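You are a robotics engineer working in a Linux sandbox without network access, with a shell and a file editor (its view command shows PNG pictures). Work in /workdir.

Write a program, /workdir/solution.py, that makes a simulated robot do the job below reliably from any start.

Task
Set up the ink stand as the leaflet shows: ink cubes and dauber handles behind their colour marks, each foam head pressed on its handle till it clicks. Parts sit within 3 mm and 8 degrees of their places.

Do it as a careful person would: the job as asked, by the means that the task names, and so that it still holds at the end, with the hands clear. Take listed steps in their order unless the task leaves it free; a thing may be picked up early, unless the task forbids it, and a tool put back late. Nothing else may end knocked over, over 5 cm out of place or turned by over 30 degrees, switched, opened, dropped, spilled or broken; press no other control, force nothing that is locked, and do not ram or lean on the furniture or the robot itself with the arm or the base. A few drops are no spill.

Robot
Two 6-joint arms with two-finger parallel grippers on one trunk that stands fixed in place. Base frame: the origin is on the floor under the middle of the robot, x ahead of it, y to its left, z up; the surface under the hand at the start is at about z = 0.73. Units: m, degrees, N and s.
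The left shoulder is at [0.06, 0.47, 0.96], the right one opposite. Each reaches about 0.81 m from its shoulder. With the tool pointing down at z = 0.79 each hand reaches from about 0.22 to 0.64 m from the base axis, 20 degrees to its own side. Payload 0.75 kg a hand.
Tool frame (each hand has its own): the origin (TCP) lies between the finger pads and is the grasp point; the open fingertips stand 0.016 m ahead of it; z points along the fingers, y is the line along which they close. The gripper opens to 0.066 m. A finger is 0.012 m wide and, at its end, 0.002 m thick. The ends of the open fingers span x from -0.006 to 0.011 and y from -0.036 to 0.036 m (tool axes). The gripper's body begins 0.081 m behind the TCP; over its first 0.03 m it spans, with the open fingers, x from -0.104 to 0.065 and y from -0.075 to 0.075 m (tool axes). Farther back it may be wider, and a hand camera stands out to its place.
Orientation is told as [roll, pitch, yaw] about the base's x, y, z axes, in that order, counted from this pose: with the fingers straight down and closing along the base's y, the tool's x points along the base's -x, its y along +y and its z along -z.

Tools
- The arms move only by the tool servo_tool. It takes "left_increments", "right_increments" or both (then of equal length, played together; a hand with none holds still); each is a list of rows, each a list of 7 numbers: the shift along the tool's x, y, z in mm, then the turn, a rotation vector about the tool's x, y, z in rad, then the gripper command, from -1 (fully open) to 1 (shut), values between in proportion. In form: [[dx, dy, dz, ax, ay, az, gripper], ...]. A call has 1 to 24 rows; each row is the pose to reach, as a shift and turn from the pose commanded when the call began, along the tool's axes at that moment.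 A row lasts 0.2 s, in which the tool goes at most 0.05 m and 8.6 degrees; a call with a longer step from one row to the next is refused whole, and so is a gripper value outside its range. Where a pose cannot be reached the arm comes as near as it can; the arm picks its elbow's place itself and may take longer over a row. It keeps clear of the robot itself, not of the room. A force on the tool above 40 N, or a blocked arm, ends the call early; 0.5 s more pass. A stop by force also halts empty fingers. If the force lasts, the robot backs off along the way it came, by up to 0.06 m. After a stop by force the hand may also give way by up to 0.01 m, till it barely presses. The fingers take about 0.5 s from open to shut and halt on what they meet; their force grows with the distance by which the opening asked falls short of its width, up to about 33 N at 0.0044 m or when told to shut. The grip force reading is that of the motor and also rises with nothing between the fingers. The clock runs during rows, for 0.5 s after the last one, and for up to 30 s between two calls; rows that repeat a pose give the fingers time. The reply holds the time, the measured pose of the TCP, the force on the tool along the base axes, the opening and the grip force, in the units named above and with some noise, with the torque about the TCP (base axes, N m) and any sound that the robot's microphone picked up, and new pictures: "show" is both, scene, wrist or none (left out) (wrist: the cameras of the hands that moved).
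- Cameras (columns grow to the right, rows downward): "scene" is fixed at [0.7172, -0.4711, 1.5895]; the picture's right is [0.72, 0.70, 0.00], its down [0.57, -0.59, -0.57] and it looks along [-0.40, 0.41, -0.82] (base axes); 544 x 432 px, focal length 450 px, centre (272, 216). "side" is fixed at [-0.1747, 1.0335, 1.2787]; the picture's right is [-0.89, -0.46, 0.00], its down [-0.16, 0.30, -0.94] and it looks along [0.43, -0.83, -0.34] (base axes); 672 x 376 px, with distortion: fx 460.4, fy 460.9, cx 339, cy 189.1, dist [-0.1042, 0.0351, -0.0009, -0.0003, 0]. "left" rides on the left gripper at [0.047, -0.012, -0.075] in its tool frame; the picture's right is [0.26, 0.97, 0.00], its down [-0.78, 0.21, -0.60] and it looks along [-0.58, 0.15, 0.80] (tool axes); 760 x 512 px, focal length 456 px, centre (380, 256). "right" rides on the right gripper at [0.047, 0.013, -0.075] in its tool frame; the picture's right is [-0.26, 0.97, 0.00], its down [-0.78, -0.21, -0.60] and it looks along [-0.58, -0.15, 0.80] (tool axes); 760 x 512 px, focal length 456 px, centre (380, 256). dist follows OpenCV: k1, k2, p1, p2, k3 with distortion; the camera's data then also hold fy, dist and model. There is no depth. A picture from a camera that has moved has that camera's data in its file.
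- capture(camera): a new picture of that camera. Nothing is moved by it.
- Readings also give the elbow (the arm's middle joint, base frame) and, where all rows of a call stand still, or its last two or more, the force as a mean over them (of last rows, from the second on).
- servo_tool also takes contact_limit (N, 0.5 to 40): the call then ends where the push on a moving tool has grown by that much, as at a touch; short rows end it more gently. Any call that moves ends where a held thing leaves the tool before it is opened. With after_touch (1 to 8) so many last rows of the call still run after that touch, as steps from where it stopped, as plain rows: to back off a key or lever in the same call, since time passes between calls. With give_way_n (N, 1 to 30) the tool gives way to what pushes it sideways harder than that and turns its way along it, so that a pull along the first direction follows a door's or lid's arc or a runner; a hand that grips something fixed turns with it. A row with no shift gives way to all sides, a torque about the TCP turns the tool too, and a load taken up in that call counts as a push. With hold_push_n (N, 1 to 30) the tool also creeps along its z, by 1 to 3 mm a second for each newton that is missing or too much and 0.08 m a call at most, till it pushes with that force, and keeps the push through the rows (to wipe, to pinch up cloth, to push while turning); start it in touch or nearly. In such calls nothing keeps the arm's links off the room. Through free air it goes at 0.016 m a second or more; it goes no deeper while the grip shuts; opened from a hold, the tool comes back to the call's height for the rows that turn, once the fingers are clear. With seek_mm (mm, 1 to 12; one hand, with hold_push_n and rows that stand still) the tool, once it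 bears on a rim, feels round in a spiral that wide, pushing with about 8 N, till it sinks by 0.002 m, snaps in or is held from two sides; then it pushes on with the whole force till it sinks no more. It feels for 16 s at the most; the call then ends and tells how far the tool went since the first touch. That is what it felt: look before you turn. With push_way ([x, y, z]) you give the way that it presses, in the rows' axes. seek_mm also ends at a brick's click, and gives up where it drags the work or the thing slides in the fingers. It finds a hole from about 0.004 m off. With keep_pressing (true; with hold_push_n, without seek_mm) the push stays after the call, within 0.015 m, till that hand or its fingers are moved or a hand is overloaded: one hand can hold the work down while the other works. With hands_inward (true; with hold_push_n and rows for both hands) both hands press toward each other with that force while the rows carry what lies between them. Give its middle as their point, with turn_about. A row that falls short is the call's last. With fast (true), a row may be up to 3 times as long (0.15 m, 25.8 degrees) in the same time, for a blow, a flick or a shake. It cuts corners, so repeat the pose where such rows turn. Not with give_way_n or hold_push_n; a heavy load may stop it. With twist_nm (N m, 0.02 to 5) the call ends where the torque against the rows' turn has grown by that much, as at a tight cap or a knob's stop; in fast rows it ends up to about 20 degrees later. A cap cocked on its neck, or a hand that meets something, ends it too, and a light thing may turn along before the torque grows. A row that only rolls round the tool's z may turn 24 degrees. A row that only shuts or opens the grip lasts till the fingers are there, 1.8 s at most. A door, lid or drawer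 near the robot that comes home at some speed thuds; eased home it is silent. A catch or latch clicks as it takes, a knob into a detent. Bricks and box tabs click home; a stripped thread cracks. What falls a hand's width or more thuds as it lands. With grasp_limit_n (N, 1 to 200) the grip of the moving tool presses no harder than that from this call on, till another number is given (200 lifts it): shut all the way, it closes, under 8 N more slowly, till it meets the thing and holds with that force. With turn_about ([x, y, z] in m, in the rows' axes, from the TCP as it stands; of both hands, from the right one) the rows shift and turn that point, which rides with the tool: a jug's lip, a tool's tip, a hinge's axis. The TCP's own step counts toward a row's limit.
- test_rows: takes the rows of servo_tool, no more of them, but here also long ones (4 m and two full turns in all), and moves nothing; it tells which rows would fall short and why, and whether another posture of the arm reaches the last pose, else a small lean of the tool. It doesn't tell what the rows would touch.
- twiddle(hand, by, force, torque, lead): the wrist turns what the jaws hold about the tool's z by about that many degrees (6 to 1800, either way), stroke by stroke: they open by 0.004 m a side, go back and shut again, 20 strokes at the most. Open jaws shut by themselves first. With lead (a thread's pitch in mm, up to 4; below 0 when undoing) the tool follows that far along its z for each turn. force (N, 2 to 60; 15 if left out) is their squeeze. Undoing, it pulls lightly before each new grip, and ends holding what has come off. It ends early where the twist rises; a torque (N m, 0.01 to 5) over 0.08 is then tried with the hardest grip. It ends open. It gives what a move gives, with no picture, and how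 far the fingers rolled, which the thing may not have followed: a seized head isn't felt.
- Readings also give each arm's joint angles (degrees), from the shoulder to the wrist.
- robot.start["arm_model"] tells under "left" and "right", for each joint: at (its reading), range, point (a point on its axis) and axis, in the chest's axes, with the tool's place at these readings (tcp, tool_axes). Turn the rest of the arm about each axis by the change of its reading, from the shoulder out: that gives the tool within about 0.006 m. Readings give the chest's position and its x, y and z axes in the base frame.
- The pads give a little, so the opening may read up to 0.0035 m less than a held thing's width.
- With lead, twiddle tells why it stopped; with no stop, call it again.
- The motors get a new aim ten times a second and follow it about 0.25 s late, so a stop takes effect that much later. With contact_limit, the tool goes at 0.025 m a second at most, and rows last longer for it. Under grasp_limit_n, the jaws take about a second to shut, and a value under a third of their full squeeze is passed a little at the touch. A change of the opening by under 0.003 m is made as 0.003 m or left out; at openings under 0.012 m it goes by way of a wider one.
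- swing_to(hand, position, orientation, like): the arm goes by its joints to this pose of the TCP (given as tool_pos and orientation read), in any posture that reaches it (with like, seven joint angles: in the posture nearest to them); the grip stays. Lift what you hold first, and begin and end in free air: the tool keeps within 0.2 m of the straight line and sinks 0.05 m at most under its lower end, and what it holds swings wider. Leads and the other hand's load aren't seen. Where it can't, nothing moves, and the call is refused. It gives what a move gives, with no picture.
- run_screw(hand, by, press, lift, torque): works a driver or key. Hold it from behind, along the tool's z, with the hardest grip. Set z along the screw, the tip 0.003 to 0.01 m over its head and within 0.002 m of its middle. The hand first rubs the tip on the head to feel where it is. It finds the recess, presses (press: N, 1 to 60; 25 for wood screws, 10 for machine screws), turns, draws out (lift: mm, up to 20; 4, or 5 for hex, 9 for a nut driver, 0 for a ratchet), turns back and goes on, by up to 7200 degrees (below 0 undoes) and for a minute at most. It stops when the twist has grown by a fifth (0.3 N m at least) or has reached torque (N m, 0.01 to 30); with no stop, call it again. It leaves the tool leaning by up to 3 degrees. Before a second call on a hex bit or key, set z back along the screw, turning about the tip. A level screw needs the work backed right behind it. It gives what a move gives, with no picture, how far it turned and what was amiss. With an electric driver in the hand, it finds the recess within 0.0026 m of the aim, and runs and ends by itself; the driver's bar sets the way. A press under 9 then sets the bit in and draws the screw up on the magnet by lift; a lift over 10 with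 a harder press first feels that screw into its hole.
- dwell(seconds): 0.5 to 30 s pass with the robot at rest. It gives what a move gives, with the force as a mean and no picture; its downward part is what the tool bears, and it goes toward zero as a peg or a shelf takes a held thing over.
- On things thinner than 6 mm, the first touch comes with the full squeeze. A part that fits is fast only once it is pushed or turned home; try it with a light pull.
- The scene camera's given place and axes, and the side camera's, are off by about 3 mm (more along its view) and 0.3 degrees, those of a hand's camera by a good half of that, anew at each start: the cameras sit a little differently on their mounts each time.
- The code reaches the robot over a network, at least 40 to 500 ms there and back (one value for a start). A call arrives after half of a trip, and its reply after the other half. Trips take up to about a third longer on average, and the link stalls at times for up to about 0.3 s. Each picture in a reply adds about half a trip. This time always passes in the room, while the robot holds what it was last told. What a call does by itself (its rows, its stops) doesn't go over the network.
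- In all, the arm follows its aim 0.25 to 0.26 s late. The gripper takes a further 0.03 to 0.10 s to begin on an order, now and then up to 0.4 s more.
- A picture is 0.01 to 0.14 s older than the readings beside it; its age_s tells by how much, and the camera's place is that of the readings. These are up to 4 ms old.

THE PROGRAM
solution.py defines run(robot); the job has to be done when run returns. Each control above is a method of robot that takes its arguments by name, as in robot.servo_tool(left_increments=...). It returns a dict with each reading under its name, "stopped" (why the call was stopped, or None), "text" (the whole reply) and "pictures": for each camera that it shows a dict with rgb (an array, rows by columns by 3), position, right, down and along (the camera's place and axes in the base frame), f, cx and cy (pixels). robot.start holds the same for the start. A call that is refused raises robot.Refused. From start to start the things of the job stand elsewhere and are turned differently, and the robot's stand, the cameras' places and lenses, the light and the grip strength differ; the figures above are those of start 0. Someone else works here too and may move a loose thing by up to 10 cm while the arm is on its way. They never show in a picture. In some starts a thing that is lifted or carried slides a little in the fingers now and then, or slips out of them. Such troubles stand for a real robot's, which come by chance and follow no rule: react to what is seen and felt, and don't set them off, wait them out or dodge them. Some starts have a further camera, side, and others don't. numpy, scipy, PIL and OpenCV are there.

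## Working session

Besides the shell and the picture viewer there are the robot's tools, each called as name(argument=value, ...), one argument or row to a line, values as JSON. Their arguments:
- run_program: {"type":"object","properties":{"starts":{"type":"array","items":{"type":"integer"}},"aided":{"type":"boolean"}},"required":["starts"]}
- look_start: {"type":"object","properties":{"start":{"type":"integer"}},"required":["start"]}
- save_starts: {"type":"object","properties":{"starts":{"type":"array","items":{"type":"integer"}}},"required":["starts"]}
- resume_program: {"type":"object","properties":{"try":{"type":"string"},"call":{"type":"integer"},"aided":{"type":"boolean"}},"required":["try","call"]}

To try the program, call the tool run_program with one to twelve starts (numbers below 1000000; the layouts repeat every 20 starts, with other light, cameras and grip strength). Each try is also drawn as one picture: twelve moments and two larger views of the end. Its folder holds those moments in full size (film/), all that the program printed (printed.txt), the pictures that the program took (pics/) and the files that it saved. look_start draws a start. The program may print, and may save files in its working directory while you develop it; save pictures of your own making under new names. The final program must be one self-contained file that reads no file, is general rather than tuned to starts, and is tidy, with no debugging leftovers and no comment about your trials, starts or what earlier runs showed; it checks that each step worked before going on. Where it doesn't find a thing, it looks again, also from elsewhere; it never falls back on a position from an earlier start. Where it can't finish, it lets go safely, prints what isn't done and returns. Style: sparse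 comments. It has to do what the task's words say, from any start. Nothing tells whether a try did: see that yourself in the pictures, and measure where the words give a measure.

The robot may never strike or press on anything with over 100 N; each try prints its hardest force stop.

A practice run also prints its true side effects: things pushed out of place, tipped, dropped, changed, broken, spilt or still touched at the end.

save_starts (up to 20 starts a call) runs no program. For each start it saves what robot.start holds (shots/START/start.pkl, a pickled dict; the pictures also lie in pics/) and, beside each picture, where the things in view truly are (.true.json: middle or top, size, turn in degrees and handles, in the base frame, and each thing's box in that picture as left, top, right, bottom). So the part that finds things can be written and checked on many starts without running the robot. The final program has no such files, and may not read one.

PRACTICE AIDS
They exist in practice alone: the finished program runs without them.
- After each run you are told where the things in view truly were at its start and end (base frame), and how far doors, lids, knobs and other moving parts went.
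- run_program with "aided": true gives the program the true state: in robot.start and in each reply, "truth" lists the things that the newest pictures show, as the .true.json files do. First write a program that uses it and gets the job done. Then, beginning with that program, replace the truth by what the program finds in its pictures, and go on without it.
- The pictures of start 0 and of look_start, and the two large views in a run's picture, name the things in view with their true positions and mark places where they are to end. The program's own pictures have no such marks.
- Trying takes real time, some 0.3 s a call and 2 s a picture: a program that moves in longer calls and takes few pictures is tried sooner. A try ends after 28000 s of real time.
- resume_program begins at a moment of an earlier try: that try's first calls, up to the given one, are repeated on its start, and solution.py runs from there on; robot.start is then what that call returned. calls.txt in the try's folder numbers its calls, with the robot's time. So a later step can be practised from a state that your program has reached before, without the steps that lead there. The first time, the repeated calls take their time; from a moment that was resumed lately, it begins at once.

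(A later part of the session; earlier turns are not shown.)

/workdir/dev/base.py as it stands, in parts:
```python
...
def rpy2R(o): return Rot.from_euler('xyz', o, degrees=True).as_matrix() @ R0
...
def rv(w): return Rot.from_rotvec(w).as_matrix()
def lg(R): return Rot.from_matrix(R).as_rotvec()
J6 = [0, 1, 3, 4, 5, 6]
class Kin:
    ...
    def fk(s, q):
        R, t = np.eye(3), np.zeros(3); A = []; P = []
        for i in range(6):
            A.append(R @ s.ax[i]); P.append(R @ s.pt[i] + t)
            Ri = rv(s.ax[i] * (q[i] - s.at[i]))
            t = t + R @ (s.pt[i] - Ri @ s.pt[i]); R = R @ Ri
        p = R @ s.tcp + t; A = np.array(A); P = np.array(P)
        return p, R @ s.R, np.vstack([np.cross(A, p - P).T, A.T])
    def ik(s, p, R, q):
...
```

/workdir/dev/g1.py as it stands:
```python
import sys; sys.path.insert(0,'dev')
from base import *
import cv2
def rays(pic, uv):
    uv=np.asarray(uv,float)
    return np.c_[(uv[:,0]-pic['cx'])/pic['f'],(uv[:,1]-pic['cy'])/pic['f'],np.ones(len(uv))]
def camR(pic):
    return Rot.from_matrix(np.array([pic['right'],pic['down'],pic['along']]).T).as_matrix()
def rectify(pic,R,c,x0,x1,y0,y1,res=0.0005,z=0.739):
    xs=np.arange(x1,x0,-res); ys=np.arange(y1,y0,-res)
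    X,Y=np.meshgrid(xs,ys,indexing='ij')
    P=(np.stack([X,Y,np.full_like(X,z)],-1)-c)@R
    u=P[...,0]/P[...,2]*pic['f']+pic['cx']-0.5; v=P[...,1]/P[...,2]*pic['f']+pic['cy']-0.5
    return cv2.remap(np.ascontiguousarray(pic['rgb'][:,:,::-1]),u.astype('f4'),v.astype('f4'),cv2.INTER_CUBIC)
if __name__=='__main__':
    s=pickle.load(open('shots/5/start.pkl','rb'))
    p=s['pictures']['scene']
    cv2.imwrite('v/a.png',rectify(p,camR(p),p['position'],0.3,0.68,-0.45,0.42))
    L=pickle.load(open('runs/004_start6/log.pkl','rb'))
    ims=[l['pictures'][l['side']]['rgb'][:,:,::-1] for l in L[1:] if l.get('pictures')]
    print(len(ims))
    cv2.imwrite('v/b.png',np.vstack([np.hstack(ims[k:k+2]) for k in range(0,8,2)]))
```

View /workdir/v/a.png

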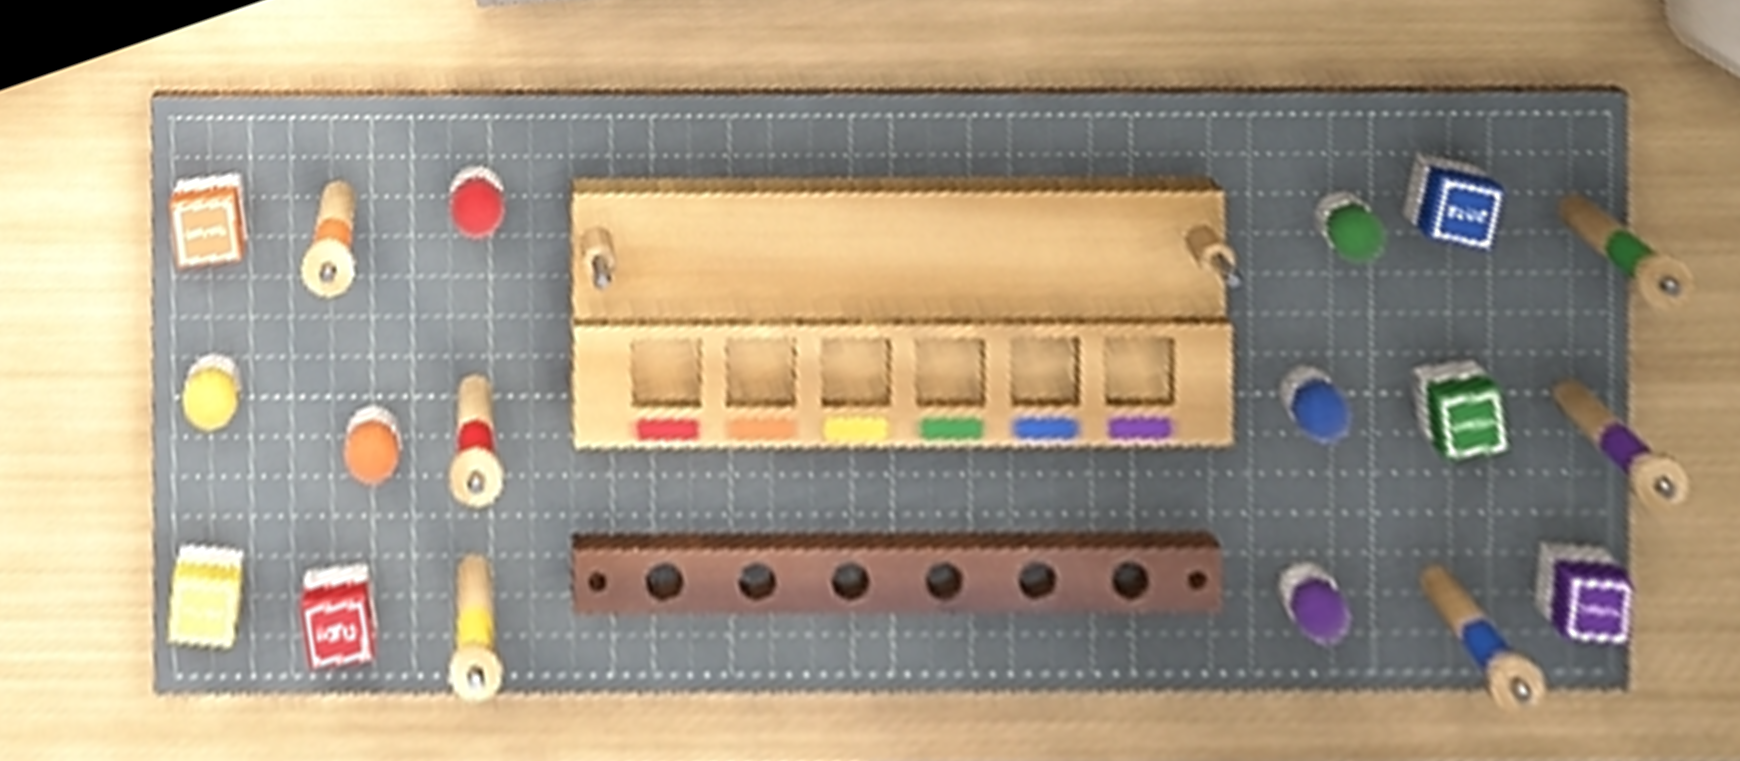

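View /workdir/v/b.png

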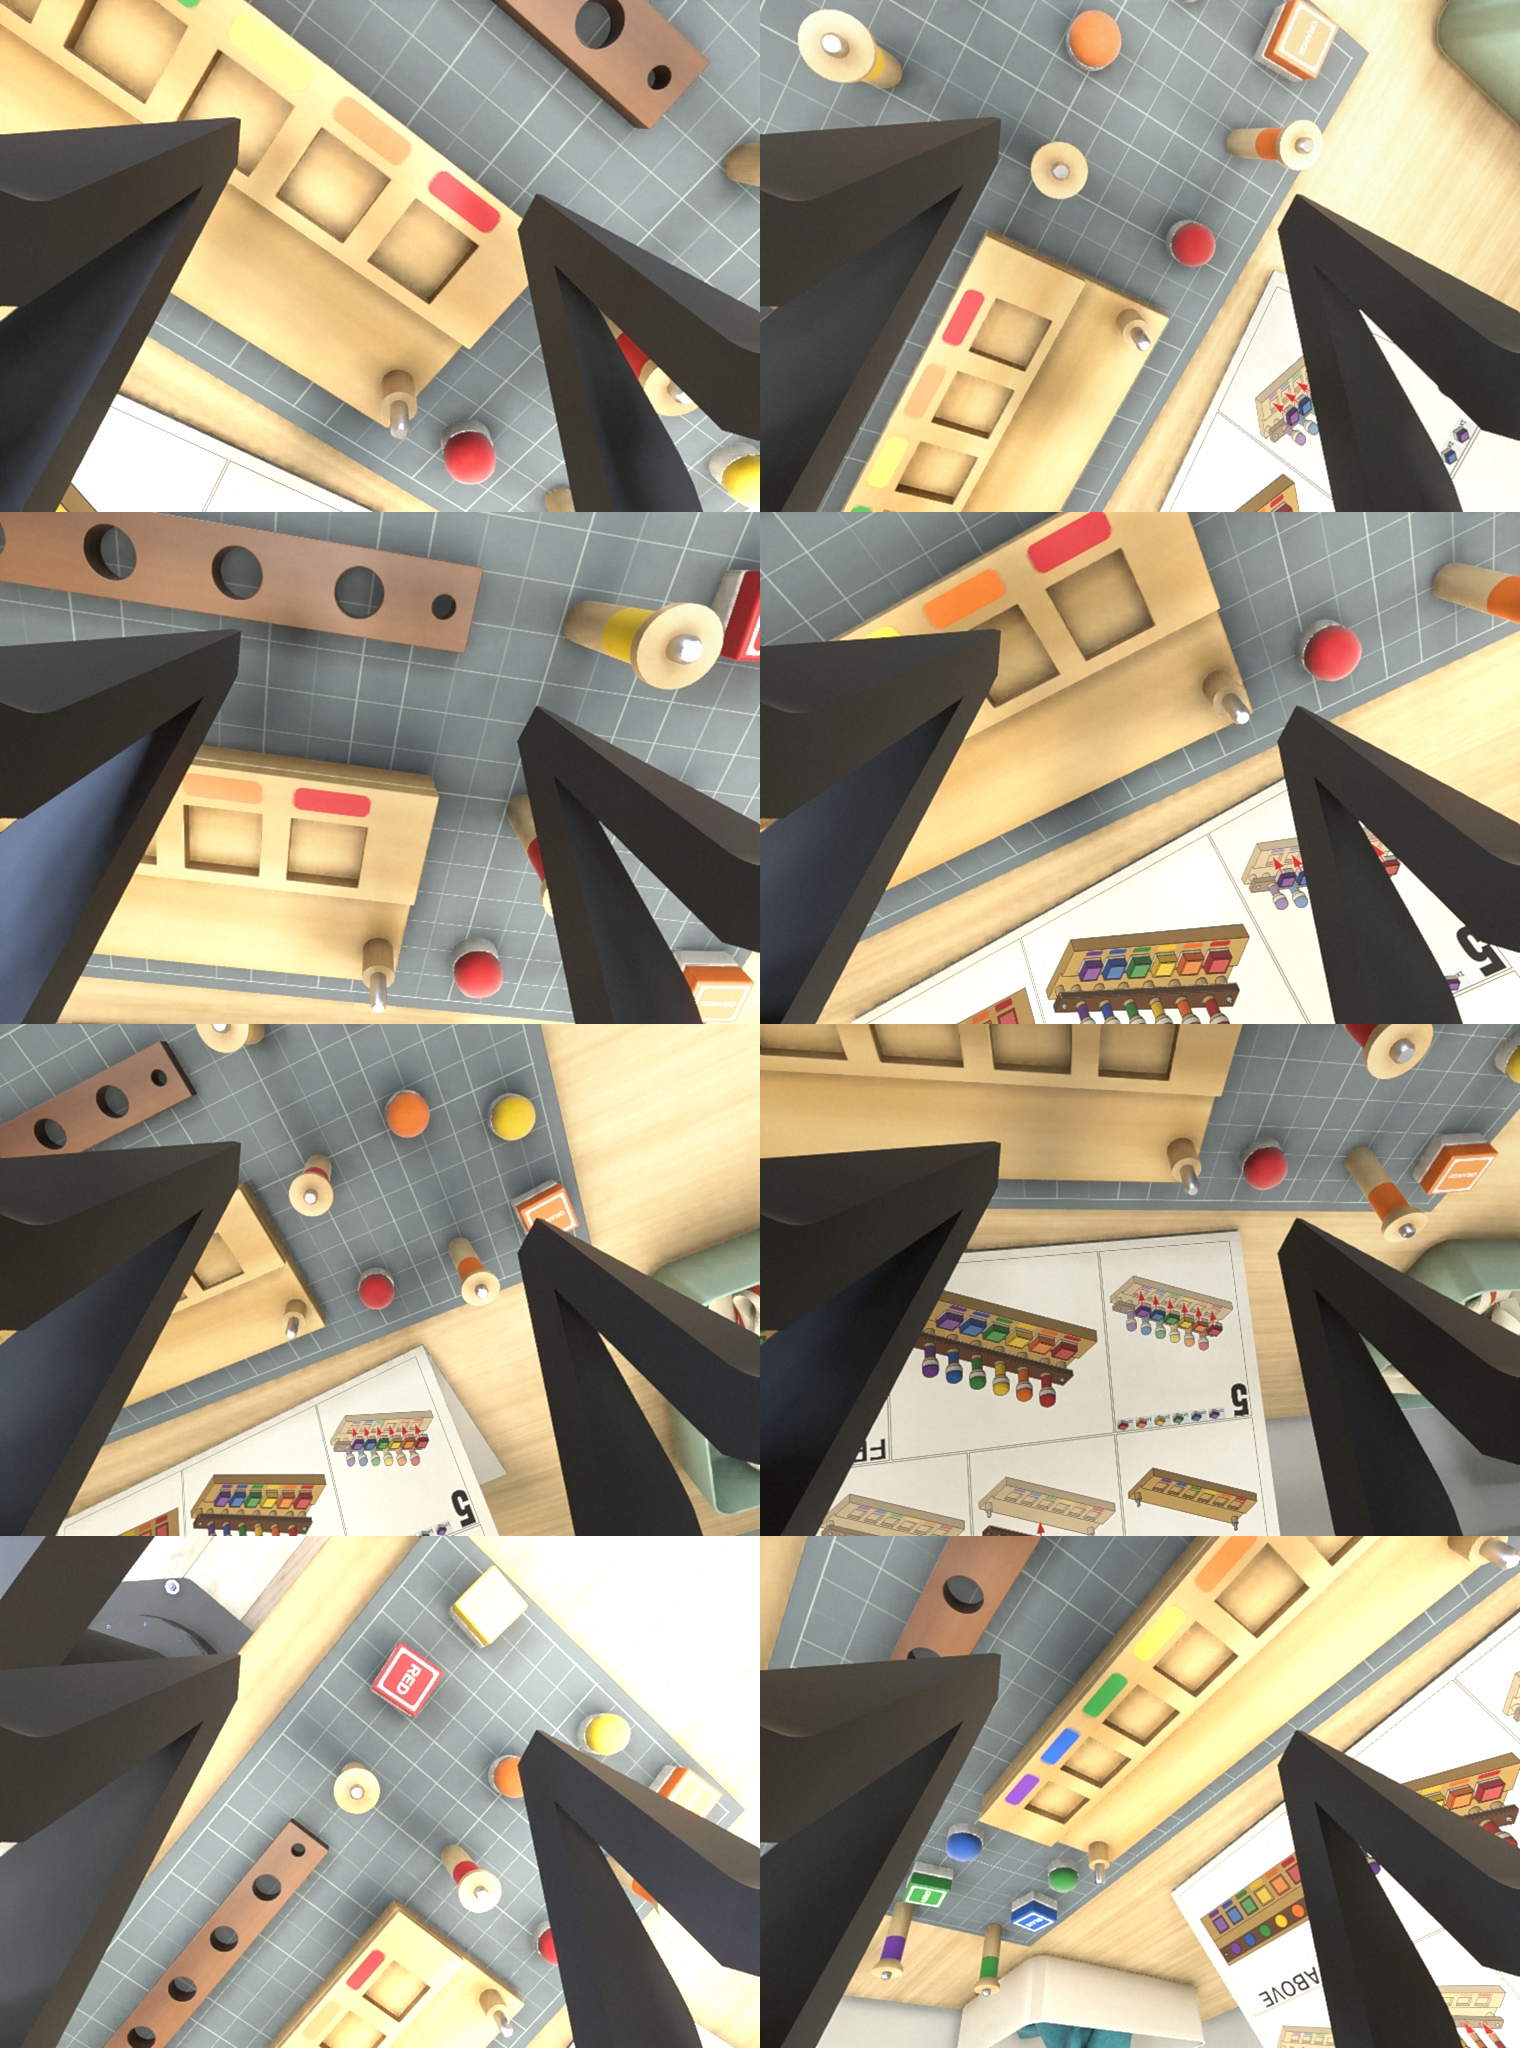

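```bash
cd /workdir; cat > dev/g2.py <<'EOF'
import sys; sys.path.insert(0,'dev')
from g1 import *
from scipy import ndimage as ndi
ZM=0.739
def ridges(pic):
    rgb=pic['rgb'].astype('f4')
    g=np.log(rgb.mean(2)+10)
    s=1.2
    G=cv2.GaussianBlur(g,(0,0),s)
    gx=cv2.Sobel(G,cv2.CV_32F,1,0,ksize=3)/8; gy=cv2.Sobel(G,cv2.CV_32F,0,1,ksize=3)/8
    xx=cv2.Sobel(G,cv2.CV_32F,2,0,ksize=3)/4; yy=cv2.Sobel(G,cv2.CV_32F,0,2,ksize=3)/4; xy=cv2.Sobel(G,cv2.CV_32F,1,1,ksize=3)/4
    a,b=cv2.GaussianBlur(xx-yy,(0,0),2.0),cv2.GaussianBlur(2*xy,(0,0),2.0)
    lam=(xx+yy)/2-np.hypot((xx-yy)/2,xy)
    # direction from energy-weighted double angle
    w=np.maximum(-lam,0)*(xx+yy<0)
    a,b=cv2.GaussianBlur(-(xx-yy)*w,(0,0),2.5),cv2.GaussianBlur(-2*xy*w,(0,0),2.5)
    th=0.5*np.arctan2(b,a); nx,ny=np.cos(th),np.sin(th)
    cur=xx*nx*nx+2*xy*nx*ny+yy*ny*ny
    t=-(gx*nx+gy*ny)/np.minimum(cur,-1e-6)
    med=cv2.medianBlur(pic['rgb'],7).astype('f4')
    grey=(med[...,0]<1.2*med[...,2])&(med[...,0]>0.65*med[...,2])&(np.abs(med[...,1]*2/(med[...,0]+med[...,2]+1)-1)<0.12)&(med.mean(2)>45)&(med.mean(2)<225)
    grey=cv2.erode(grey.astype('u1'),np.ones((5,5),'u1'))>0
    ok=grey&(cur<-0.006)&(np.abs(t*nx)<0.55)&(np.abs(t*ny)<0.55)&(cur<0.8*lam)
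    ok[:4]=ok[-4:]=False; ok[:,:4]=ok[:,-4:]=False
    v,u=np.nonzero(ok)
    uv=np.c_[u+0.5+(t*nx)[ok],v+0.5+(t*ny)[ok]]
    n=np.c_[nx[ok],ny[ok]]
    dm=[ndi.map_coordinates(G,[v+k*n[:,1],u+k*n[:,0]],order=1,mode='nearest') for k in (-4,0,4)]
    lo=np.minimum(dm[1]-dm[0],dm[1]-dm[2]); hi=np.maximum(dm[1]-dm[0],dm[1]-dm[2])
    k=(lo>0.02)&(lo>0.4*hi)
    return uv[k],n[k]
def gridfit(pic,R,c,yaw=0.0,P=0.02):
    uv,n=ridges(pic)
    if len(uv)<200: return None
    r=rays(pic,uv); m=np.cross(r,np.c_[-n[:,1],n[:,0],np.zeros(len(n))]); m/=np.linalg.norm(m,axis=1)[:,None]
    R=rv([0,0,-yaw])@R
    for sg in (0.15,0.1,0.07,0.05,0.035,0.035,0.025,0.025):
        M=m@R.T; ax=(np.abs(M[:,1])<np.abs(M[:,0])).astype(int)
        E=np.eye(3)[ax]; e=(M*E).sum(1); J=np.cross(M,E)
        w=1/(1+(e/sg)**2)**2
        R=rv(-np.linalg.solve((J*w[:,None]).T@J+1e-1*np.eye(3),(J*w[:,None]).T@e))@R
    k=np.abs(e)<0.08; r=r[k]; ax=1-ax[k]; uv=uv[k]
    d=r@R.T; k=d[:,2]<-0.3; r,ax,d,uv=r[k],ax[k],d[k],uv[k]
    s=(d[:,:2]/-d[:,2:])[np.arange(len(d)),ax]
    hs=(c[2]-ZM)*np.linspace(0.8,1.2,161)
    Z=np.exp(2j*np.pi*hs[:,None]*s/P)
    zz=[Z[:,ax==a].sum(1) for a in (0,1)]
    i=np.argmax(np.abs(zz[0])+np.abs(zz[1])); h=hs[i]
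    o=np.array([-np.angle(zz[a][i])/2/np.pi*P for a in (0,1)])
    idx=np.arange(len(d))
    for sg in (3,2,1.5,1,0.7,0.5,0.5):
        d=r@R.T; s=d[:,:2]/-d[:,2:]; X=o+h*s
        e=(X[idx,ax]+P/2)%P-P/2
        gd=np.eye(3)[ax]/-d[:,2:]; gd[:,2]=s[idx,ax]/-d[:,2]
        J=np.c_[h*np.cross(d,gd),np.eye(2)[ax],s[idx,ax]]
        px=h*np.linalg.norm((gd@R)[:,:2],axis=1)/pic['f']
        e=e/px; J=J/px[:,None]
        w=1/(1+(e/sg)**2)**2
        H=(J*w[:,None]).T@J
        x=-np.linalg.solve(H+1e-3*np.eye(6),(J*w[:,None]).T@e)
        R=rv(x[:3])@R; o=o+x[3:5]; h+=x[5]
    inl=np.abs(e)<1
    return dict(R=R,o=o,h=h,n=inl.sum(),frac=inl.mean(),rms=np.sqrt((e[inl]**2).mean()),sd=np.sqrt(np.diag(np.linalg.inv(H+1e-3*np.eye(6))))*0.5,uv=uv,inl=inl)
if __name__=='__main__':
  for st in (6,8):
    L=pickle.load(open(f'runs/004_start{st}/log.pkl','rb'))
    out=[]
    for l in L[1:]:
        if not l.get('pictures'): continue
        pic=l['pictures'][l['side']]
        t=time.time(); g=gridfit(pic,camR(pic),pic['position'])
        if g is None: print('none'); continue
        dxy=(g['o']-pic['position'][:2]+0.01)%0.02-0.01
        print(l['side'],pic['position'],'rot',np.round(np.degrees(lg(g['R']@camR(pic).T)),2),'dxy',np.round(dxy*1e3,1),'dz',round((g['h']+ZM-pic['position'][2])*1e3,1),g['n'],round(g['frac'],2),round(g['rms'],2),np.round(g['sd']*1e3,2),round(time.time()-t,2))
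        out.append((l,g))
    pickle.dump(out,open(f'dev/fit{st}.pkl','wb'))
EOF
python3 dev/g2.py
```

```text
left [0.4205 0.0511 0.9503] rot [ 3.6  -0.92 -1.37] dxy [ 8.9 -4.2] dz -4.6 4838 0.97 0.32 [0.17 0.14 0.06 0.03 0.04 0.02] 0.14
left [0.4063 0.1946 1.0014] rot [ 3.39 -1.68 -0.65] dxy [-9.4 -3. ] dz 4.2 4954 0.99 0.33 [0.2  0.25 0.08 0.07 0.06 0.02] 0.12
left [0.3351 0.1003 0.9394] rot [ 3.27 -1.08 -1.9 ] dxy [ 9.5 -1.1] dz -2.5 5386 0.99 0.32 [0.14 0.11 0.06 0.02 0.03 0.02] 0.11
left [0.4068 0.1032 0.9556] rot [ 3.42 -1.51 -0.5 ] dxy [10.  -2.8] dz 0.5 3441 0.99 0.33 [0.16 0.23 0.07 0.05 0.05 0.03] 0.1
left [0.3728 0.2433 1.051 ] rot [ 3.69 -0.65 -0.92] dxy [-8.9 -1.9] dz 0.6 4890 0.99 0.3 [0.24 0.23 0.08 0.07 0.08 0.04] 0.1
left [0.364  0.0581 0.9677] rot [ 2.98 -2.16 -0.59] dxy [-9.  -2.5] dz -1.5 2125 0.94 0.3 [0.33 0.49 0.28 0.13 0.1  0.13] 0.08
left [0.3094 0.2172 1.0385] rot [ 3.58 -1.61 -1.22] dxy [-8.2 -1.4] dz 3.0 6399 0.99 0.28 [0.17 0.21 0.06 0.07 0.06 0.03] 0.11
left [0.3286 0.0732 0.9774] rot [ 3.01 -1.81 -0.99] dxy [-9.2 -1.1] dz 0.1 2738 1.0 0.2 [0.14 0.18 0.11 0.05 0.04 0.04] 0.09
left [0.327  0.0256 0.9388] rot [ 6.03  0.4  -0.71] dxy [ 3.  -8.7] dz -13.5 986 0.3 0.51 [0.45 0.66 0.27 0.12 0.07 0.18] 0.09
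left [0.3151 0.2278 0.9848] rot [ 3.24 -0.28 -2.27] dxy [ 9.8 -1.5] dz -3.2 5841 0.98 0.35 [0.27 0.2  0.08 0.05 0.07 0.03] 0.1
left [0.3685 0.2207 1.003 ] rot [ 3.73 -0.25 -1.74] dxy [-9.  -3.7] dz -2.9 4709 1.0 0.36 [0.41 0.28 0.11 0.08 0.11 0.04] 0.09
left [0.3215 0.1597 0.9945] rot [ 2.99 -2.12 -1.07] dxy [-6.9 -2.1] dz -1.6 2095 0.99 0.3 [0.35 0.49 0.31 0.12 0.15 0.13] 0.08
left [0.507  0.2293 0.9494] rot [ 4.42  0.03 -1.12] dxy [-9.9 -8. ] dz -2.2 5114 0.98 0.41 [0.35 0.26 0.08 0.06 0.08 0.03] 0.1
left [0.287  0.2711 1.0415] rot [ 3.38 -1.2  -1.1 ] dxy [-7.4 -0.5] dz 1.0 5131 1.0 0.3 [0.22 0.26 0.11 0.08 0.08 0.05] 0.1
left [0.4338 0.207  0.9676] rot [ 3.55 -0.58 -1.39] dxy [-9.5 -3.6] dz -1.9 3586 0.98 0.43 [0.33 0.45 0.14 0.1  0.09 0.05] 0.09
left [0.3005 0.2083 1.0161] rot [ 3.49 -1.44 -1.49] dxy [-7.9 -0.2] dz 2.1 7405 1.0 0.32 [0.12 0.23 0.05 0.06 0.04 0.03] 0.12
left [0.3213 0.1369 1.0377] rot [ 3.16 -1.52 -0.86] dxy [-8.6 -0.8] dz -0.6 3406 0.98 0.23 [0.17 0.21 0.09 0.07 0.07 0.04] 0.09
left [0.3462 0.2027 0.9424] rot [ 3.42 -0.93 -1.79] dxy [-8.2 -2.2] dz -1.6 4193 0.98 0.37 [0.33 0.23 0.14 0.05 0.08 0.04] 0.09
left [0.2433 0.0669 0.9336] rot [ 2.56 -2.24 -1.67] dxy [-7.6 -0.7] dz -1.7 3896 0.99 0.29 [0.13 0.21 0.11 0.04 0.04 0.03] 0.09
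left [0.354  0.2289 1.0157] rot [ 3.38 -0.79 -1.35] dxy [-8.3 -2.2] dz -2.2 2791 1.0 0.36 [0.42 0.57 0.24 0.15 0.15 0.11] 0.08
left [0.4367 0.1539 0.9673] rot [ 3.   -2.28 -0.97] dxy [ 6.4 -0.7] dz -2.1 1078 0.95 0.25 [1.03 1.8  0.63 0.38 0.32 0.31] 0.08
left [0.3223 0.2392 0.9862] rot [ 3.11 -0.77 -1.69] dxy [-7.8 -0.8] dz -0.8 2860 0.98 0.34 [0.36 0.33 0.18 0.08 0.12 0.07] 0.09
right [ 0.3553 -0.0951  1.0238] rot [-2.9  -4.14  5.81] dxy [-8.6  0.4] dz 1.4 1679 0.9 0.17 [0.37 0.36 0.27 0.16 0.14 0.11] 0.09
right [ 0.3792 -0.2024  1.0438] rot [-2.41 -1.84  6.11] dxy [-7.8  0.4] dz 2.2 3278 0.99 0.2 [0.18 0.37 0.1  0.12 0.07 0.06] 0.09
right [ 0.2674 -0.135   0.9227] rot [-2.45 -2.9   7.46] dxy [ 8.1 -1.8] dz 0.6 3818 1.0 0.23 [0.15 0.29 0.11 0.05 0.05 0.05] 0.09
right [ 0.2739 -0.0217  1.041 ] rot [-1.11 -3.14  5.91] dxy [ 6.7 -1.9] dz -1.3 4310 1.0 0.19 [0.13 0.17 0.07 0.05 0.05 0.03] 0.09
right [ 0.4097 -0.133   1.0216] rot [-1.91 -2.33  5.67] dxy [-8.6  1.3] dz 0.9 2613 0.99 0.23 [0.16 0.48 0.1  0.15 0.06 0.05] 0.08
right [ 0.2991 -0.221   0.9586] rot [-1.09 -2.27  7.16] dxy [-5.4  0. ] dz 0.4 6089 1.0 0.2 [0.09 0.15 0.05 0.03 0.02 0.03] 0.11
right [ 0.3179 -0.2861  1.0373] rot [-0.85 -1.15  6.42] dxy [-7.4 -2.7] dz -0.1 4971 1.0 0.19 [0.29 0.23 0.09 0.07 0.09 0.04] 0.09
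right [ 0.3894 -0.2738  0.9456] rot [-2.69 -2.22  7.23] dxy [ 8.5 -3. ] dz -0.8 3274 1.0 0.3 [0.35 0.35 0.16 0.07 0.09 0.05] 0.08
right [ 0.5112 -0.2185  1.0048] rot [-1.16 -2.24  4.98] dxy [6.7 1.9] dz -2.1 4036 1.0 0.24 [0.29 0.37 0.07 0.1  0.08 0.03] 0.09
right [ 0.4404 -0.2195  1.0317] rot [-1.1  -1.74  5.61] dxy [ 8.  -0.1] dz -1.5 3979 0.99 0.2 [0.42 0.39 0.1  0.12 0.12 0.05] 0.09
right [ 0.3476 -0.0898  0.9894] rot [-1.56 -1.91  6.42] dxy [ 6.  -1.1] dz -0.0 4262 1.0 0.18 [0.25 0.17 0.1  0.05 0.06 0.06] 0.09
right [ 0.448  -0.2725  0.9631] rot [-1.56 -0.62  6.39] dxy [-5.5  2.8] dz 2.6 5643 1.0 0.27 [0.13 0.17 0.05 0.04 0.03 0.01] 0.1
right [ 0.4541 -0.1703  1.0567] rot [-1.67 -2.57  4.89] dxy [-8.7  1.9] dz -0.7 2508 0.98 0.22 [0.25 0.35 0.1  0.13 0.09 0.04] 0.08
right [ 0.4568 -0.1873  1.0207] rot [-2.71 -2.88  5.71] dxy [-8.2  1. ] dz 0.8 1590 0.93 0.21 [0.46 0.4  0.18 0.15 0.14 0.1 ] 0.08
right [ 0.3755 -0.2061  0.9534] rot [-0.87 -1.79  6.64] dxy [-7.3 -0.2] dz -0.3 6189 0.99 0.24 [0.1  0.15 0.05 0.03 0.03 0.02] 0.11
right [ 0.4656 -0.2105  0.9446] rot [-1.93 -1.91  6.26] dxy [-7.5  1.7] dz 1.3 3572 0.99 0.27 [0.13 0.23 0.07 0.05 0.03 0.02] 0.08
right [ 0.3519 -0.2414  1.035 ] rot [-3.29 -1.57  6.47] dxy [-6.8 -2.7] dz 3.1 1292 0.93 0.39 [1.03 1.09 0.53 0.3  0.39 0.25] 0.07
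right [ 0.3355 -0.2435  1.0198] rot [-0.71 -2.49  6.39] dxy [ 5.9 -3.5] dz -3.1 5539 1.0 0.2 [0.23 0.19 0.07 0.05 0.07 0.03] 0.1
right [ 0.3963 -0.1064  0.9541] rot [-2.3  -2.69  6.51] dxy [ 8.1 -1. ] dz -0.1 1781 0.88 0.27 [0.32 0.5  0.24 0.11 0.1  0.09] 0.08
right [ 0.4475 -0.1174  0.9767] rot [-2.18 -0.62  6.39] dxy [ 6.1 -0.8] dz 1.9 764 0.78 0.18 [0.71 0.73 0.32 0.14 0.18 0.27] 0.08
right [ 0.4071 -0.2164  0.9284] rot [-8.91 -6.56  2.21] dxy [6.3 8.6] dz -17.3 868 0.68 0.24 [0.86 0.85 0.77 0.23 0.27 0.1 ] 0.08
right [ 0.3918 -0.21    0.9871] rot [-3.33 -2.29  6.6 ] dxy [-9.9 -0. ] dz 1.3 1364 0.95 0.22 [0.49 0.5  0.33 0.11 0.17 0.14] 0.08
left [0.4188 0.0518 0.9481] rot [ 2.48 -0.64 -1.92] dxy [-0.   1.6] dz -0.8 6030 0.97 0.33 [0.11 0.11 0.05 0.03 0.03 0.02] 0.13
left [0.4066 0.1928 0.9993] rot [ 2.39 -0.87 -1.35] dxy [ 4.5 -1.8] dz 5.5 6419 0.97 0.32 [0.14 0.19 0.06 0.05 0.04 0.02] 0.11
left [0.3363 0.0999 0.9388] rot [ 2.39 -0.7  -2.18] dxy [1.7 2.6] dz 0.2 5134 0.96 0.32 [0.12 0.15 0.06 0.03 0.03 0.02] 0.1
left [0.4069 0.1022 0.9528] rot [ 2.28 -1.05 -1.3 ] dxy [2.9 2.1] dz 3.5 3405 0.79 0.36 [0.31 0.35 0.08 0.07 0.07 0.05] 0.1
left [0.376  0.2422 1.0467] rot [ 2.64 -0.52 -1.53] dxy [3.6 1. ] dz 3.0 5373 0.96 0.29 [0.19 0.24 0.08 0.08 0.07 0.04] 0.11
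left [0.3628 0.0614 0.965 ] rot [ 2.64 -1.11 -1.21] dxy [2.  1.7] dz 2.3 2557 0.96 0.29 [0.22 0.28 0.16 0.06 0.07 0.08] 0.08
left [0.3071 0.2202 1.0378] rot [ 2.24 -0.86 -1.73] dxy [ 6.2 -0.2] dz 4.3 4470 0.93 0.27 [0.22 0.27 0.08 0.08 0.08 0.05] 0.11
left [0.3283 0.0713 0.9747] rot [ 2.37 -1.53 -1.46] dxy [4.1 1.6] dz 2.8 2946 0.94 0.2 [0.14 0.2  0.1  0.05 0.04 0.06] 0.09
left [0.3272 0.0251 0.936 ] rot [ 2.58 -1.22 -1.49] dxy [1.6 2.3] dz 1.2 3459 0.96 0.28 [0.17 0.3  0.1  0.06 0.05 0.04] 0.09
left [0.3149 0.2276 0.9831] rot [ 2.42 -0.13 -2.38] dxy [-0.1  2.4] dz 0.1 5172 0.95 0.34 [0.25 0.2  0.09 0.04 0.07 0.04] 0.1
left [0.3712 0.221  1.0017] rot [ 2.59 -0.06 -2.05] dxy [-0.2  1.5] dz 0.5 4693 0.96 0.35 [0.44 0.27 0.11 0.07 0.13 0.04] 0.1
left [0.3227 0.1593 0.9925] rot [ 5.55  1.11 -0.61] dxy [-3.   8.9] dz -3.8 1216 0.53 0.44 [0.91 1.07 0.59 0.36 0.25 0.22] 0.08
left [0.5086 0.2283 0.9479] rot [ 2.71  0.24 -1.72] dxy [ 1.1 -1.2] dz 1.5 5497 0.95 0.4 [0.31 0.2  0.07 0.04 0.07 0.02] 0.11
left [0.2872 0.2686 1.0393] rot [ 1.83 -3.92 -1.23] dxy [9.8 4.8] dz -7.3 2569 0.58 0.48 [0.26 0.5  0.16 0.14 0.09 0.12] 0.1
left [0.4343 0.207  0.9665] rot [ 3.13  0.13 -1.66] dxy [ 1.1 -0.7] dz 1.1 4064 0.96 0.36 [0.34 0.32 0.14 0.08 0.09 0.04] 0.09
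left [0.3002 0.2088 1.015 ] rot [ 2.17 -0.93 -1.91] dxy [6.2 0.8] dz 3.2 5292 0.93 0.3 [0.15 0.17 0.07 0.05 0.05 0.04] 0.11
left [0.3214 0.1357 1.0371] rot [ 0.89 -3.12 -1.17] dxy [-5.9 -9.5] dz -4.1 1972 0.47 0.52 [0.27 0.47 0.24 0.14 0.1  0.11] 0.09
left [0.3431 0.2025 0.9415] rot [ 2.94 -0.34 -1.96] dxy [1.6 0.8] dz 1.9 4201 0.92 0.42 [0.32 0.2  0.12 0.04 0.08 0.04] 0.1
left [0.2406 0.0664 0.9343] rot [ 2.46 -1.29 -1.82] dxy [2.6 2.5] dz 1.4 3607 0.98 0.28 [0.19 0.22 0.11 0.04 0.06 0.04] 0.09
left [0.3522 0.2284 1.0125] rot [ 3.78 -0.94 -1.67] dxy [-1.8 -2.7] dz -1.9 2617 0.85 0.43 [0.44 0.28 0.23 0.07 0.14 0.08] 0.09
left [0.4366 0.1522 0.9663] rot [ 0.47 -3.38 -1.28] dxy [-6.5  9.6] dz -1.2 1382 0.51 0.45 [0.38 0.51 0.19 0.13 0.11 0.07] 0.08
left [0.3215 0.2406 0.9864] rot [-1.43  2.52 -2.04] dxy [-7.   1.8] dz 14.9 1130 0.27 0.53 [0.55 0.79 0.31 0.2  0.17 0.16] 0.09
right [ 0.3556 -0.0955  1.0272] rot [-2.11 -4.39  2.39] dxy [-6.7  4.5] dz -0.2 2130 0.99 0.18 [0.24 0.3  0.21 0.12 0.11 0.09] 0.09
right [ 0.3812 -0.202   1.0491] rot [-2.72 -3.99  2.4 ] dxy [-5.   5.4] dz 1.7 3835 0.98 0.2 [0.17 0.22 0.09 0.07 0.06 0.04] 0.1
right [ 0.2684 -0.1359  0.9213] rot [-1.05 -3.47  4.6 ] dxy [-9.7  5.7] dz -0.2 2848 0.99 0.22 [0.14 0.25 0.14 0.04 0.05 0.05] 0.09
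right [ 0.2756 -0.0232  1.0437] rot [-1.22 -4.47  2.03] dxy [-9.  7.] dz -2.9 4060 0.97 0.2 [0.13 0.18 0.08 0.05 0.06 0.04] 0.1
right [ 0.4108 -0.1335  1.0243] rot [-2.58 -4.13  1.68] dxy [-6.5  6.1] dz 0.5 3625 0.99 0.22 [0.12 0.19 0.07 0.06 0.04 0.03] 0.09
right [ 0.3015 -0.2219  0.9592] rot [-2.05 -3.93  3.73] dxy [-1.8  2.3] dz 0.7 5359 0.99 0.19 [0.11 0.2  0.06 0.04 0.03 0.04] 0.1
right [ 0.3179 -0.2873  1.0385] rot [-2.84 -3.44  3.13] dxy [-3.9  2.5] dz -0.1 4425 0.98 0.19 [0.29 0.24 0.11 0.07 0.1  0.06] 0.09
right [ 0.3922 -0.2728  0.9453] rot [-3.05 -2.92  3.8 ] dxy [-6.9  3.2] dz -0.5 4075 0.98 0.26 [0.24 0.18 0.11 0.04 0.06 0.03] 0.09
right [ 0.5115 -0.2187  1.0064] rot [-3.58 -2.92  1.19] dxy [ -7.1 -10. ] dz -3.2 4919 0.96 0.23 [0.34 0.23 0.08 0.07 0.09 0.04] 0.1
right [ 0.4424 -0.2207  1.0317] rot [-3.32 -3.19  1.91] dxy [-6.6  7.4] dz -2.3 5105 0.99 0.21 [0.26 0.24 0.07 0.07 0.08 0.03] 0.1
right [ 0.3478 -0.0907  0.9927] rot [-1.87 -4.09  2.78] dxy [-7.3  8. ] dz -1.8 4381 0.99 0.19 [0.22 0.18 0.11 0.05 0.06 0.05] 0.09
right [ 0.4499 -0.2711  0.9657] rot [-3.09 -3.46  3.19] dxy [-2.2  6.1] dz 4.2 7261 0.99 0.24 [0.11 0.14 0.05 0.04 0.03 0.01] 0.12
right [ 0.4576 -0.1693  1.0579] rot [-3.03 -3.75  0.58] dxy [-6.7  7.4] dz -0.4 3375 0.99 0.21 [0.17 0.22 0.07 0.08 0.06 0.03] 0.09
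right [ 0.4583 -0.1875  1.0204] rot [-3.25 -3.79  1.79] dxy [-5.6  5.2] dz 0.4 2447 0.94 0.21 [0.23 0.33 0.13 0.11 0.08 0.04] 0.08
right [ 0.3771 -0.2054  0.9581] rot [-2.65 -3.74  3.16] dxy [-4.   3.6] dz 0.1 5817 0.98 0.21 [0.09 0.17 0.05 0.04 0.02 0.02] 0.1
right [ 0.4673 -0.2108  0.9462] rot [-3.19 -3.6   2.57] dxy [-4.3  5.5] dz 1.6 3961 0.99 0.29 [0.14 0.22 0.07 0.05 0.03 0.02] 0.09
right [ 0.3529 -0.2421  1.0353] rot [-2.75 -3.44  3.15] dxy [-5.4  4.6] dz 1.4 1636 0.98 0.25 [0.52 0.55 0.35 0.15 0.21 0.17] 0.08
right [ 0.3368 -0.2435  1.0205] rot [-3.09 -3.16  3.  ] dxy [-7.3  3.7] dz -3.7 4580 0.97 0.21 [0.3  0.18 0.08 0.05 0.09 0.04] 0.1
right [ 0.3979 -0.109   0.9518] rot [-2.34 -3.88  3.  ] dxy [-8.2  5.6] dz -1.3 2966 0.98 0.21 [0.18 0.21 0.1  0.04 0.05 0.05] 0.09
right [ 0.4511 -0.1165  0.978 ] rot [-2.68 -4.19  2.31] dxy [-6.4  6. ] dz 2.3 1429 0.99 0.18 [0.35 0.41 0.27 0.14 0.12 0.06] 0.08
right [ 0.4116 -0.2168  0.9282] rot [-2.84 -3.54  3.66] dxy [-6.7  4.1] dz 0.0 2486 1.0 0.22 [0.19 0.19 0.14 0.05 0.06 0.04] 0.08
right [ 0.3928 -0.2092  0.9901] rot [-2.77 -3.71  3.27] dxy [-5.7  5.6] dz 1.4 2242 0.98 0.21 [0.27 0.32 0.16 0.08 0.1  0.07] 0.09
```

```bash
cd /workdir; cat > dev/g3.py <<'EOF'
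import sys; sys.path.insert(0,'dev')
from g2 import *
from scipy.optimize import least_squares
for st in (6,8):
  L=pickle.load(open(f'runs/004_start{st}/log.pkl','rb')); F=pickle.load(open(f'dev/fit{st}.pkl','rb'))
  for side in ('left','right'):
    K=Kin(L[0],side); D=[]
    for l,g in F:
        if l['side']!=side or g['frac']<0.9: continue
        pic=l['pictures'][side]
        p,R=np.array(l[side+'_tool_pos']),rpy2R(l[side+'_orientation'])
        qr=np.radians(l[side+'_joint angles'])[J6]
        q,_=K.ik(p,R,qr)
        Rc=camR(pic); mR=R.T@Rc; mp=R.T@(pic['position']-p)
        D.append((q,mR,mp,g,qr,l))
    print(st,side,'q-qr',np.degrees(np.std([d[0]-d[4] for d in D],0)),np.degrees(np.mean([d[0]-d[4] for d in D],0)),'mount',np.mean([d[2] for d in D],0),np.std([d[2] for d in D],0))
    mR=Rot.from_matrix([d[1] for d in D]).mean().as_matrix(); mp=np.mean([d[2] for d in D],0)
    def grav(q):
        a=q[1]+0.197; b=q[1]+q[2]; c=b+q[4]
        p,R,J=K.fk(q)
        g=-J[2]; 
        return np.array([0,np.sin(a)*0.306*2+np.sin(b)*0.3*1.3+(g[1]-0)*0+ (g[1]-np.sin(a)*0.306-np.sin(b)*0.3)*0.6,np.sin(b)*0.3*1.3+(g[2]-np.sin(b)*0.3)*0.6,g[3]*5,g[4]*5,0])
    for name,n in (('off',0),('off+grav',1),('off+grav+base',2),('all',3)):
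        def res(x,show=False):
            out=[]
            for q,_,_,g,_,l in D:
                qq=q+x[:6]
                if n>=1: qq=qq+x[15:21]*grav(q)
                if n>=3: qq=qq+x[24:30]*(q-K.at)
                p,R,_=K.fk(qq)
                c=p+R@(mp+x[6:9]); Rc=R@mR@rv(x[9:12])
                if n>=2:
                    B=rv([x[21],x[22],0]); c=K.pt[1]+B@(c-K.pt[1])+[0,0,x[23]]; Rc=B@Rc
                Y=rv([0,0,x[14]]); c=Y@c; Rc=Y@Rc
                e=(c[:2]+x[12:14]-g['o']+0.01)%0.02-0.01
                out.append(np.r_[e*1e3,(c[2]-ZM-g['h'])*1e3,np.degrees(lg(Rc@g['R'].T))*3])
            if show: return np.array(out)
            return np.r_[np.ravel(out),x[6:9]/0.002*0.3,x[9:12]/0.003*0.3,x[14]/0.001,x[15:]*0.1]
        best=None
        for ox in (0,0.01):
            x0=np.zeros(30); x0[12]=ox
            r=least_squares(res,x0,x_scale=0.01)
            if best is None or r.cost<best.cost: best=r
        x=best.x
        print('  ',name,'rms',res(x,True).std(0)/[1,1,1,3,3,3],'\n      off',np.degrees(x[:6]).round(2),'mp',(x[6:9]*1e3).round(1),'mR',np.degrees(x[9:12]).round(2),'o',(x[12:14]*1e3).round(1),'g',np.degrees(x[15:21]).round(2),'b',np.degrees(x[21:23]).round(2),round(x[23]*1e3,1),x[24:].round(3))
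EOF
python3 dev/g3.py
```

```text
6 left q-qr [0.0299 0.0353 0.0459 0.0446 0.0571 0.0532] [ 0.0133  0.0222 -0.0264 -0.0195  0.0172  0.0066] mount [ 0.0474 -0.0121 -0.0746] [0.0004 0.0002 0.0002]
   off rms [0.868  0.5862 0.7048 0.1127 0.2473 0.0605] 
      off [ 1.09  0.07  0.31 -3.48  1.26  0.87] mp [ 1.2 -2.5 -1.4] mR [-0.15 -0.12 -0.07] o [-3.9 -2.1] g [0. 0. 0. 0. 0. 0.] b [0. 0.] 0.0 [0. 0. 0. 0. 0. 0.]
   off+grav rms [0.8544 0.5944 0.6905 0.1099 0.2411 0.0589] 
      off [ 1.08  0.26 -0.24 -3.47  1.19  0.88] mp [ 1.1 -2.4 -1.7] mR [-0.15 -0.1  -0.06] o [15.9 -2. ] g [-0.   -0.2   1.53 -0.13 -0.36  0.  ] b [0. 0.] 0.0 [0. 0. 0. 0. 0. 0.]
   off+grav+base rms [0.8663 0.5856 0.6717 0.1084 0.2283 0.0676] 
      off [ 1.08 -0.15 -0.22 -3.42  1.12  0.86] mp [ 1.1 -2.5 -1.7] mR [-0.13 -0.09 -0.05] o [15.8 -1.8] g [-0.   -0.24  1.45 -0.3  -0.36  0.  ] b [0.38 0.33] 0.5 [0. 0. 0. 0. 0. 0.]
   all rms [0.7419 0.5481 0.6528 0.1117 0.2189 0.0937] 
      off [ 0.99 -0.37 -0.09 -3.5   0.95  0.9 ] mp [ 0.9 -2.7 -2.9] mR [-0.09 -0.09 -0.05] o [14.7 -0.8] g [-0.    0.51  0.58  0.69 -0.56 -0.  ] b [0.35 0.38] 0.5 [-0.009 -0.009 -0.001  0.016 -0.002  0.001]
6 right q-qr [0.0319 0.0485 0.0592 0.0456 0.0483 0.0569] [-0.002  -0.0099 -0.0019 -0.012  -0.0132 -0.0056] mount [ 0.0472  0.013  -0.0748] [0.0003 0.0001 0.0002]
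   off rms [0.6835 0.255  0.4476 0.0656 0.1494 0.0412] 
      off [ 1.15 -0.11  0.14 -3.25 -0.64 -4.46] mp [-1.1 -0.8 -1.4] mR [ 0.07 -0.05 -0.03] o [9.3 1.5] g [0. 0. 0. 0. 0. 0.] b [0. 0.] 0.0 [0. 0. 0. 0. 0. 0.]
   off+grav rms [0.6749 0.2424 0.4246 0.0667 0.151  0.0459] 
      off [ 1.15 -0.19  0.48 -3.24 -0.59 -4.45] mp [-1.  -0.8 -1.2] mR [ 0.06 -0.04 -0.03] o [9.5 1.5] g [-0.    0.09 -1.02  0.11  0.18  0.  ] b [0. 0.] 0.0 [0. 0. 0. 0. 0. 0.]
   off+grav+base rms [0.6546 0.2641 0.4339 0.0673 0.1475 0.0417] 
      off [ 1.16 -0.03  0.35 -3.26 -0.69 -4.44] mp [-1.  -0.8 -0.9] mR [ 0.04 -0.04 -0.03] o [9.3 1.4] g [ 0.   -0.06 -0.64  0.1   0.2  -0.  ] b [-0.03  0.07] 1.3 [0. 0. 0. 0. 0. 0.]
   all rms [0.6247 0.2625 0.3824 0.0648 0.1529 0.0403] 
      off [ 1.13 -0.91  1.23 -3.3  -0.61 -4.44] mp [-1.  -0.8 -1.7] mR [ 0.05 -0.05 -0.03] o [9.  1.2] g [-0.    1.63 -3.3   0.41  0.54  0.  ] b [0.01 0.1 ] 0.6 [-0.002 -0.015 -0.001  0.006  0.003 -0.001]
8 left q-qr [0.0303 0.044  0.0665 0.0336 0.0522 0.0585] [-0.0045 -0.0129  0.0169  0.0078 -0.0091 -0.0055] mount [ 0.0472 -0.0128 -0.0748] [0.0003 0.0002 0.0001]
   off rms [0.2596 0.547  0.2159 0.1285 0.0814 0.0468] 
      off [ 0.61 -0.01  0.23 -2.22  1.06 -0.43] mp [ 0.5  1.6 -2.9] mR [-0.26  0.22  0.15] o [ 4.9 -3.1] g [0. 0. 0. 0. 0. 0.] b [0. 0.] 0.0 [0. 0. 0. 0. 0. 0.]
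   off+grav rms [0.2552 0.5389 0.2064 0.1313 0.0661 0.0544] 
      off [ 0.6   0.05  0.12 -2.25  1.13 -0.43] mp [ 0.5  1.6 -2.7] mR [-0.24  0.2   0.14] o [ 4.9 -3.1] g [-0.   -0.08  0.2   0.16  0.23  0.  ] b [0. 0.] 0.0 [0. 0. 0. 0. 0. 0.]
   off+grav+base rms [0.2487 0.5392 0.1439 0.1063 0.061  0.0612] 
      off [ 0.6  -0.52  0.38 -2.15  1.26 -0.47] mp [ 0.6  1.7 -3. ] mR [-0.22  0.21  0.14] o [ 5.  -2.9] g [ 0.    0.07 -0.81 -0.06  0.26  0.  ] b [0.37 0.23] -1.2 [0. 0. 0. 0. 0. 0.]
   all rms [0.2554 0.4771 0.1482 0.1093 0.0567 0.0698] 
      off [ 0.57 -0.58  0.83 -2.17  1.22 -0.47] mp [ 0.6  1.6 -3.6] mR [-0.21  0.2   0.14] o [ 4.7 -2.7] g [-0.    0.4  -2.09  0.06  0.39  0.  ] b [0.35 0.22] -1.0 [-0.003 -0.005 -0.002  0.002  0.001  0.   ]
8 right q-qr [0.036  0.0404 0.0694 0.0467 0.0615 0.0576] [ 0.0191 -0.0109  0.0009 -0.0047 -0.0012  0.0191] mount [ 0.0473  0.012  -0.075 ] [0.0003 0.0002 0.0002]
   off rms [0.2465 0.2474 0.5028 0.0865 0.0456 0.0771] 
      off [ 1.44  0.08  0.09 -4.62 -1.58 -0.13] mp [ 2.3  0.6 -3.3] mR [ 0.14 -0.1  -0.07] o [-5.1  3.3] g [0. 0. 0. 0. 0. 0.] b [0. 0.] 0.0 [0. 0. 0. 0. 0. 0.]
   off+grav rms [0.2345 0.2628 0.4892 0.0814 0.0455 0.0782] 
      off [ 1.43  0.18 -0.19 -4.63 -1.59 -0.13] mp [ 2.2  0.5 -3.3] mR [ 0.15 -0.1  -0.07] o [14.7  3.3] g [ 0.   -0.13  0.77 -0.06 -0.02  0.  ] b [0. 0.] 0.0 [0. 0. 0. 0. 0. 0.]
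   off+grav+base rms [0.2058 0.1891 0.2411 0.0491 0.0401 0.0437] 
      off [ 1.41 -0.03  0.25 -4.35 -1.51 -0.21] mp [ 2.1  0.6 -3.8] mR [ 0.23 -0.06 -0.05] o [-4.8  2.9] g [-0.    0.14 -0.5   0.07 -0.02 -0.  ] b [-0.2 -0.3] -1.4 [0. 0. 0. 0. 0. 0.]
   all rms [0.1808 0.1848 0.2238 0.0481 0.042  0.0412] 
      off [ 1.41 -0.49  0.63 -4.37 -1.49 -0.2 ] mp [ 2.1  0.5 -4.2] mR [ 0.23 -0.06 -0.05] o [15.   2.7] g [-0.    0.96 -1.72 -0.04  0.13 -0.  ] b [-0.17 -0.3 ] -1.7 [-0.001 -0.007 -0.    -0.001  0.001  0.   ]
```

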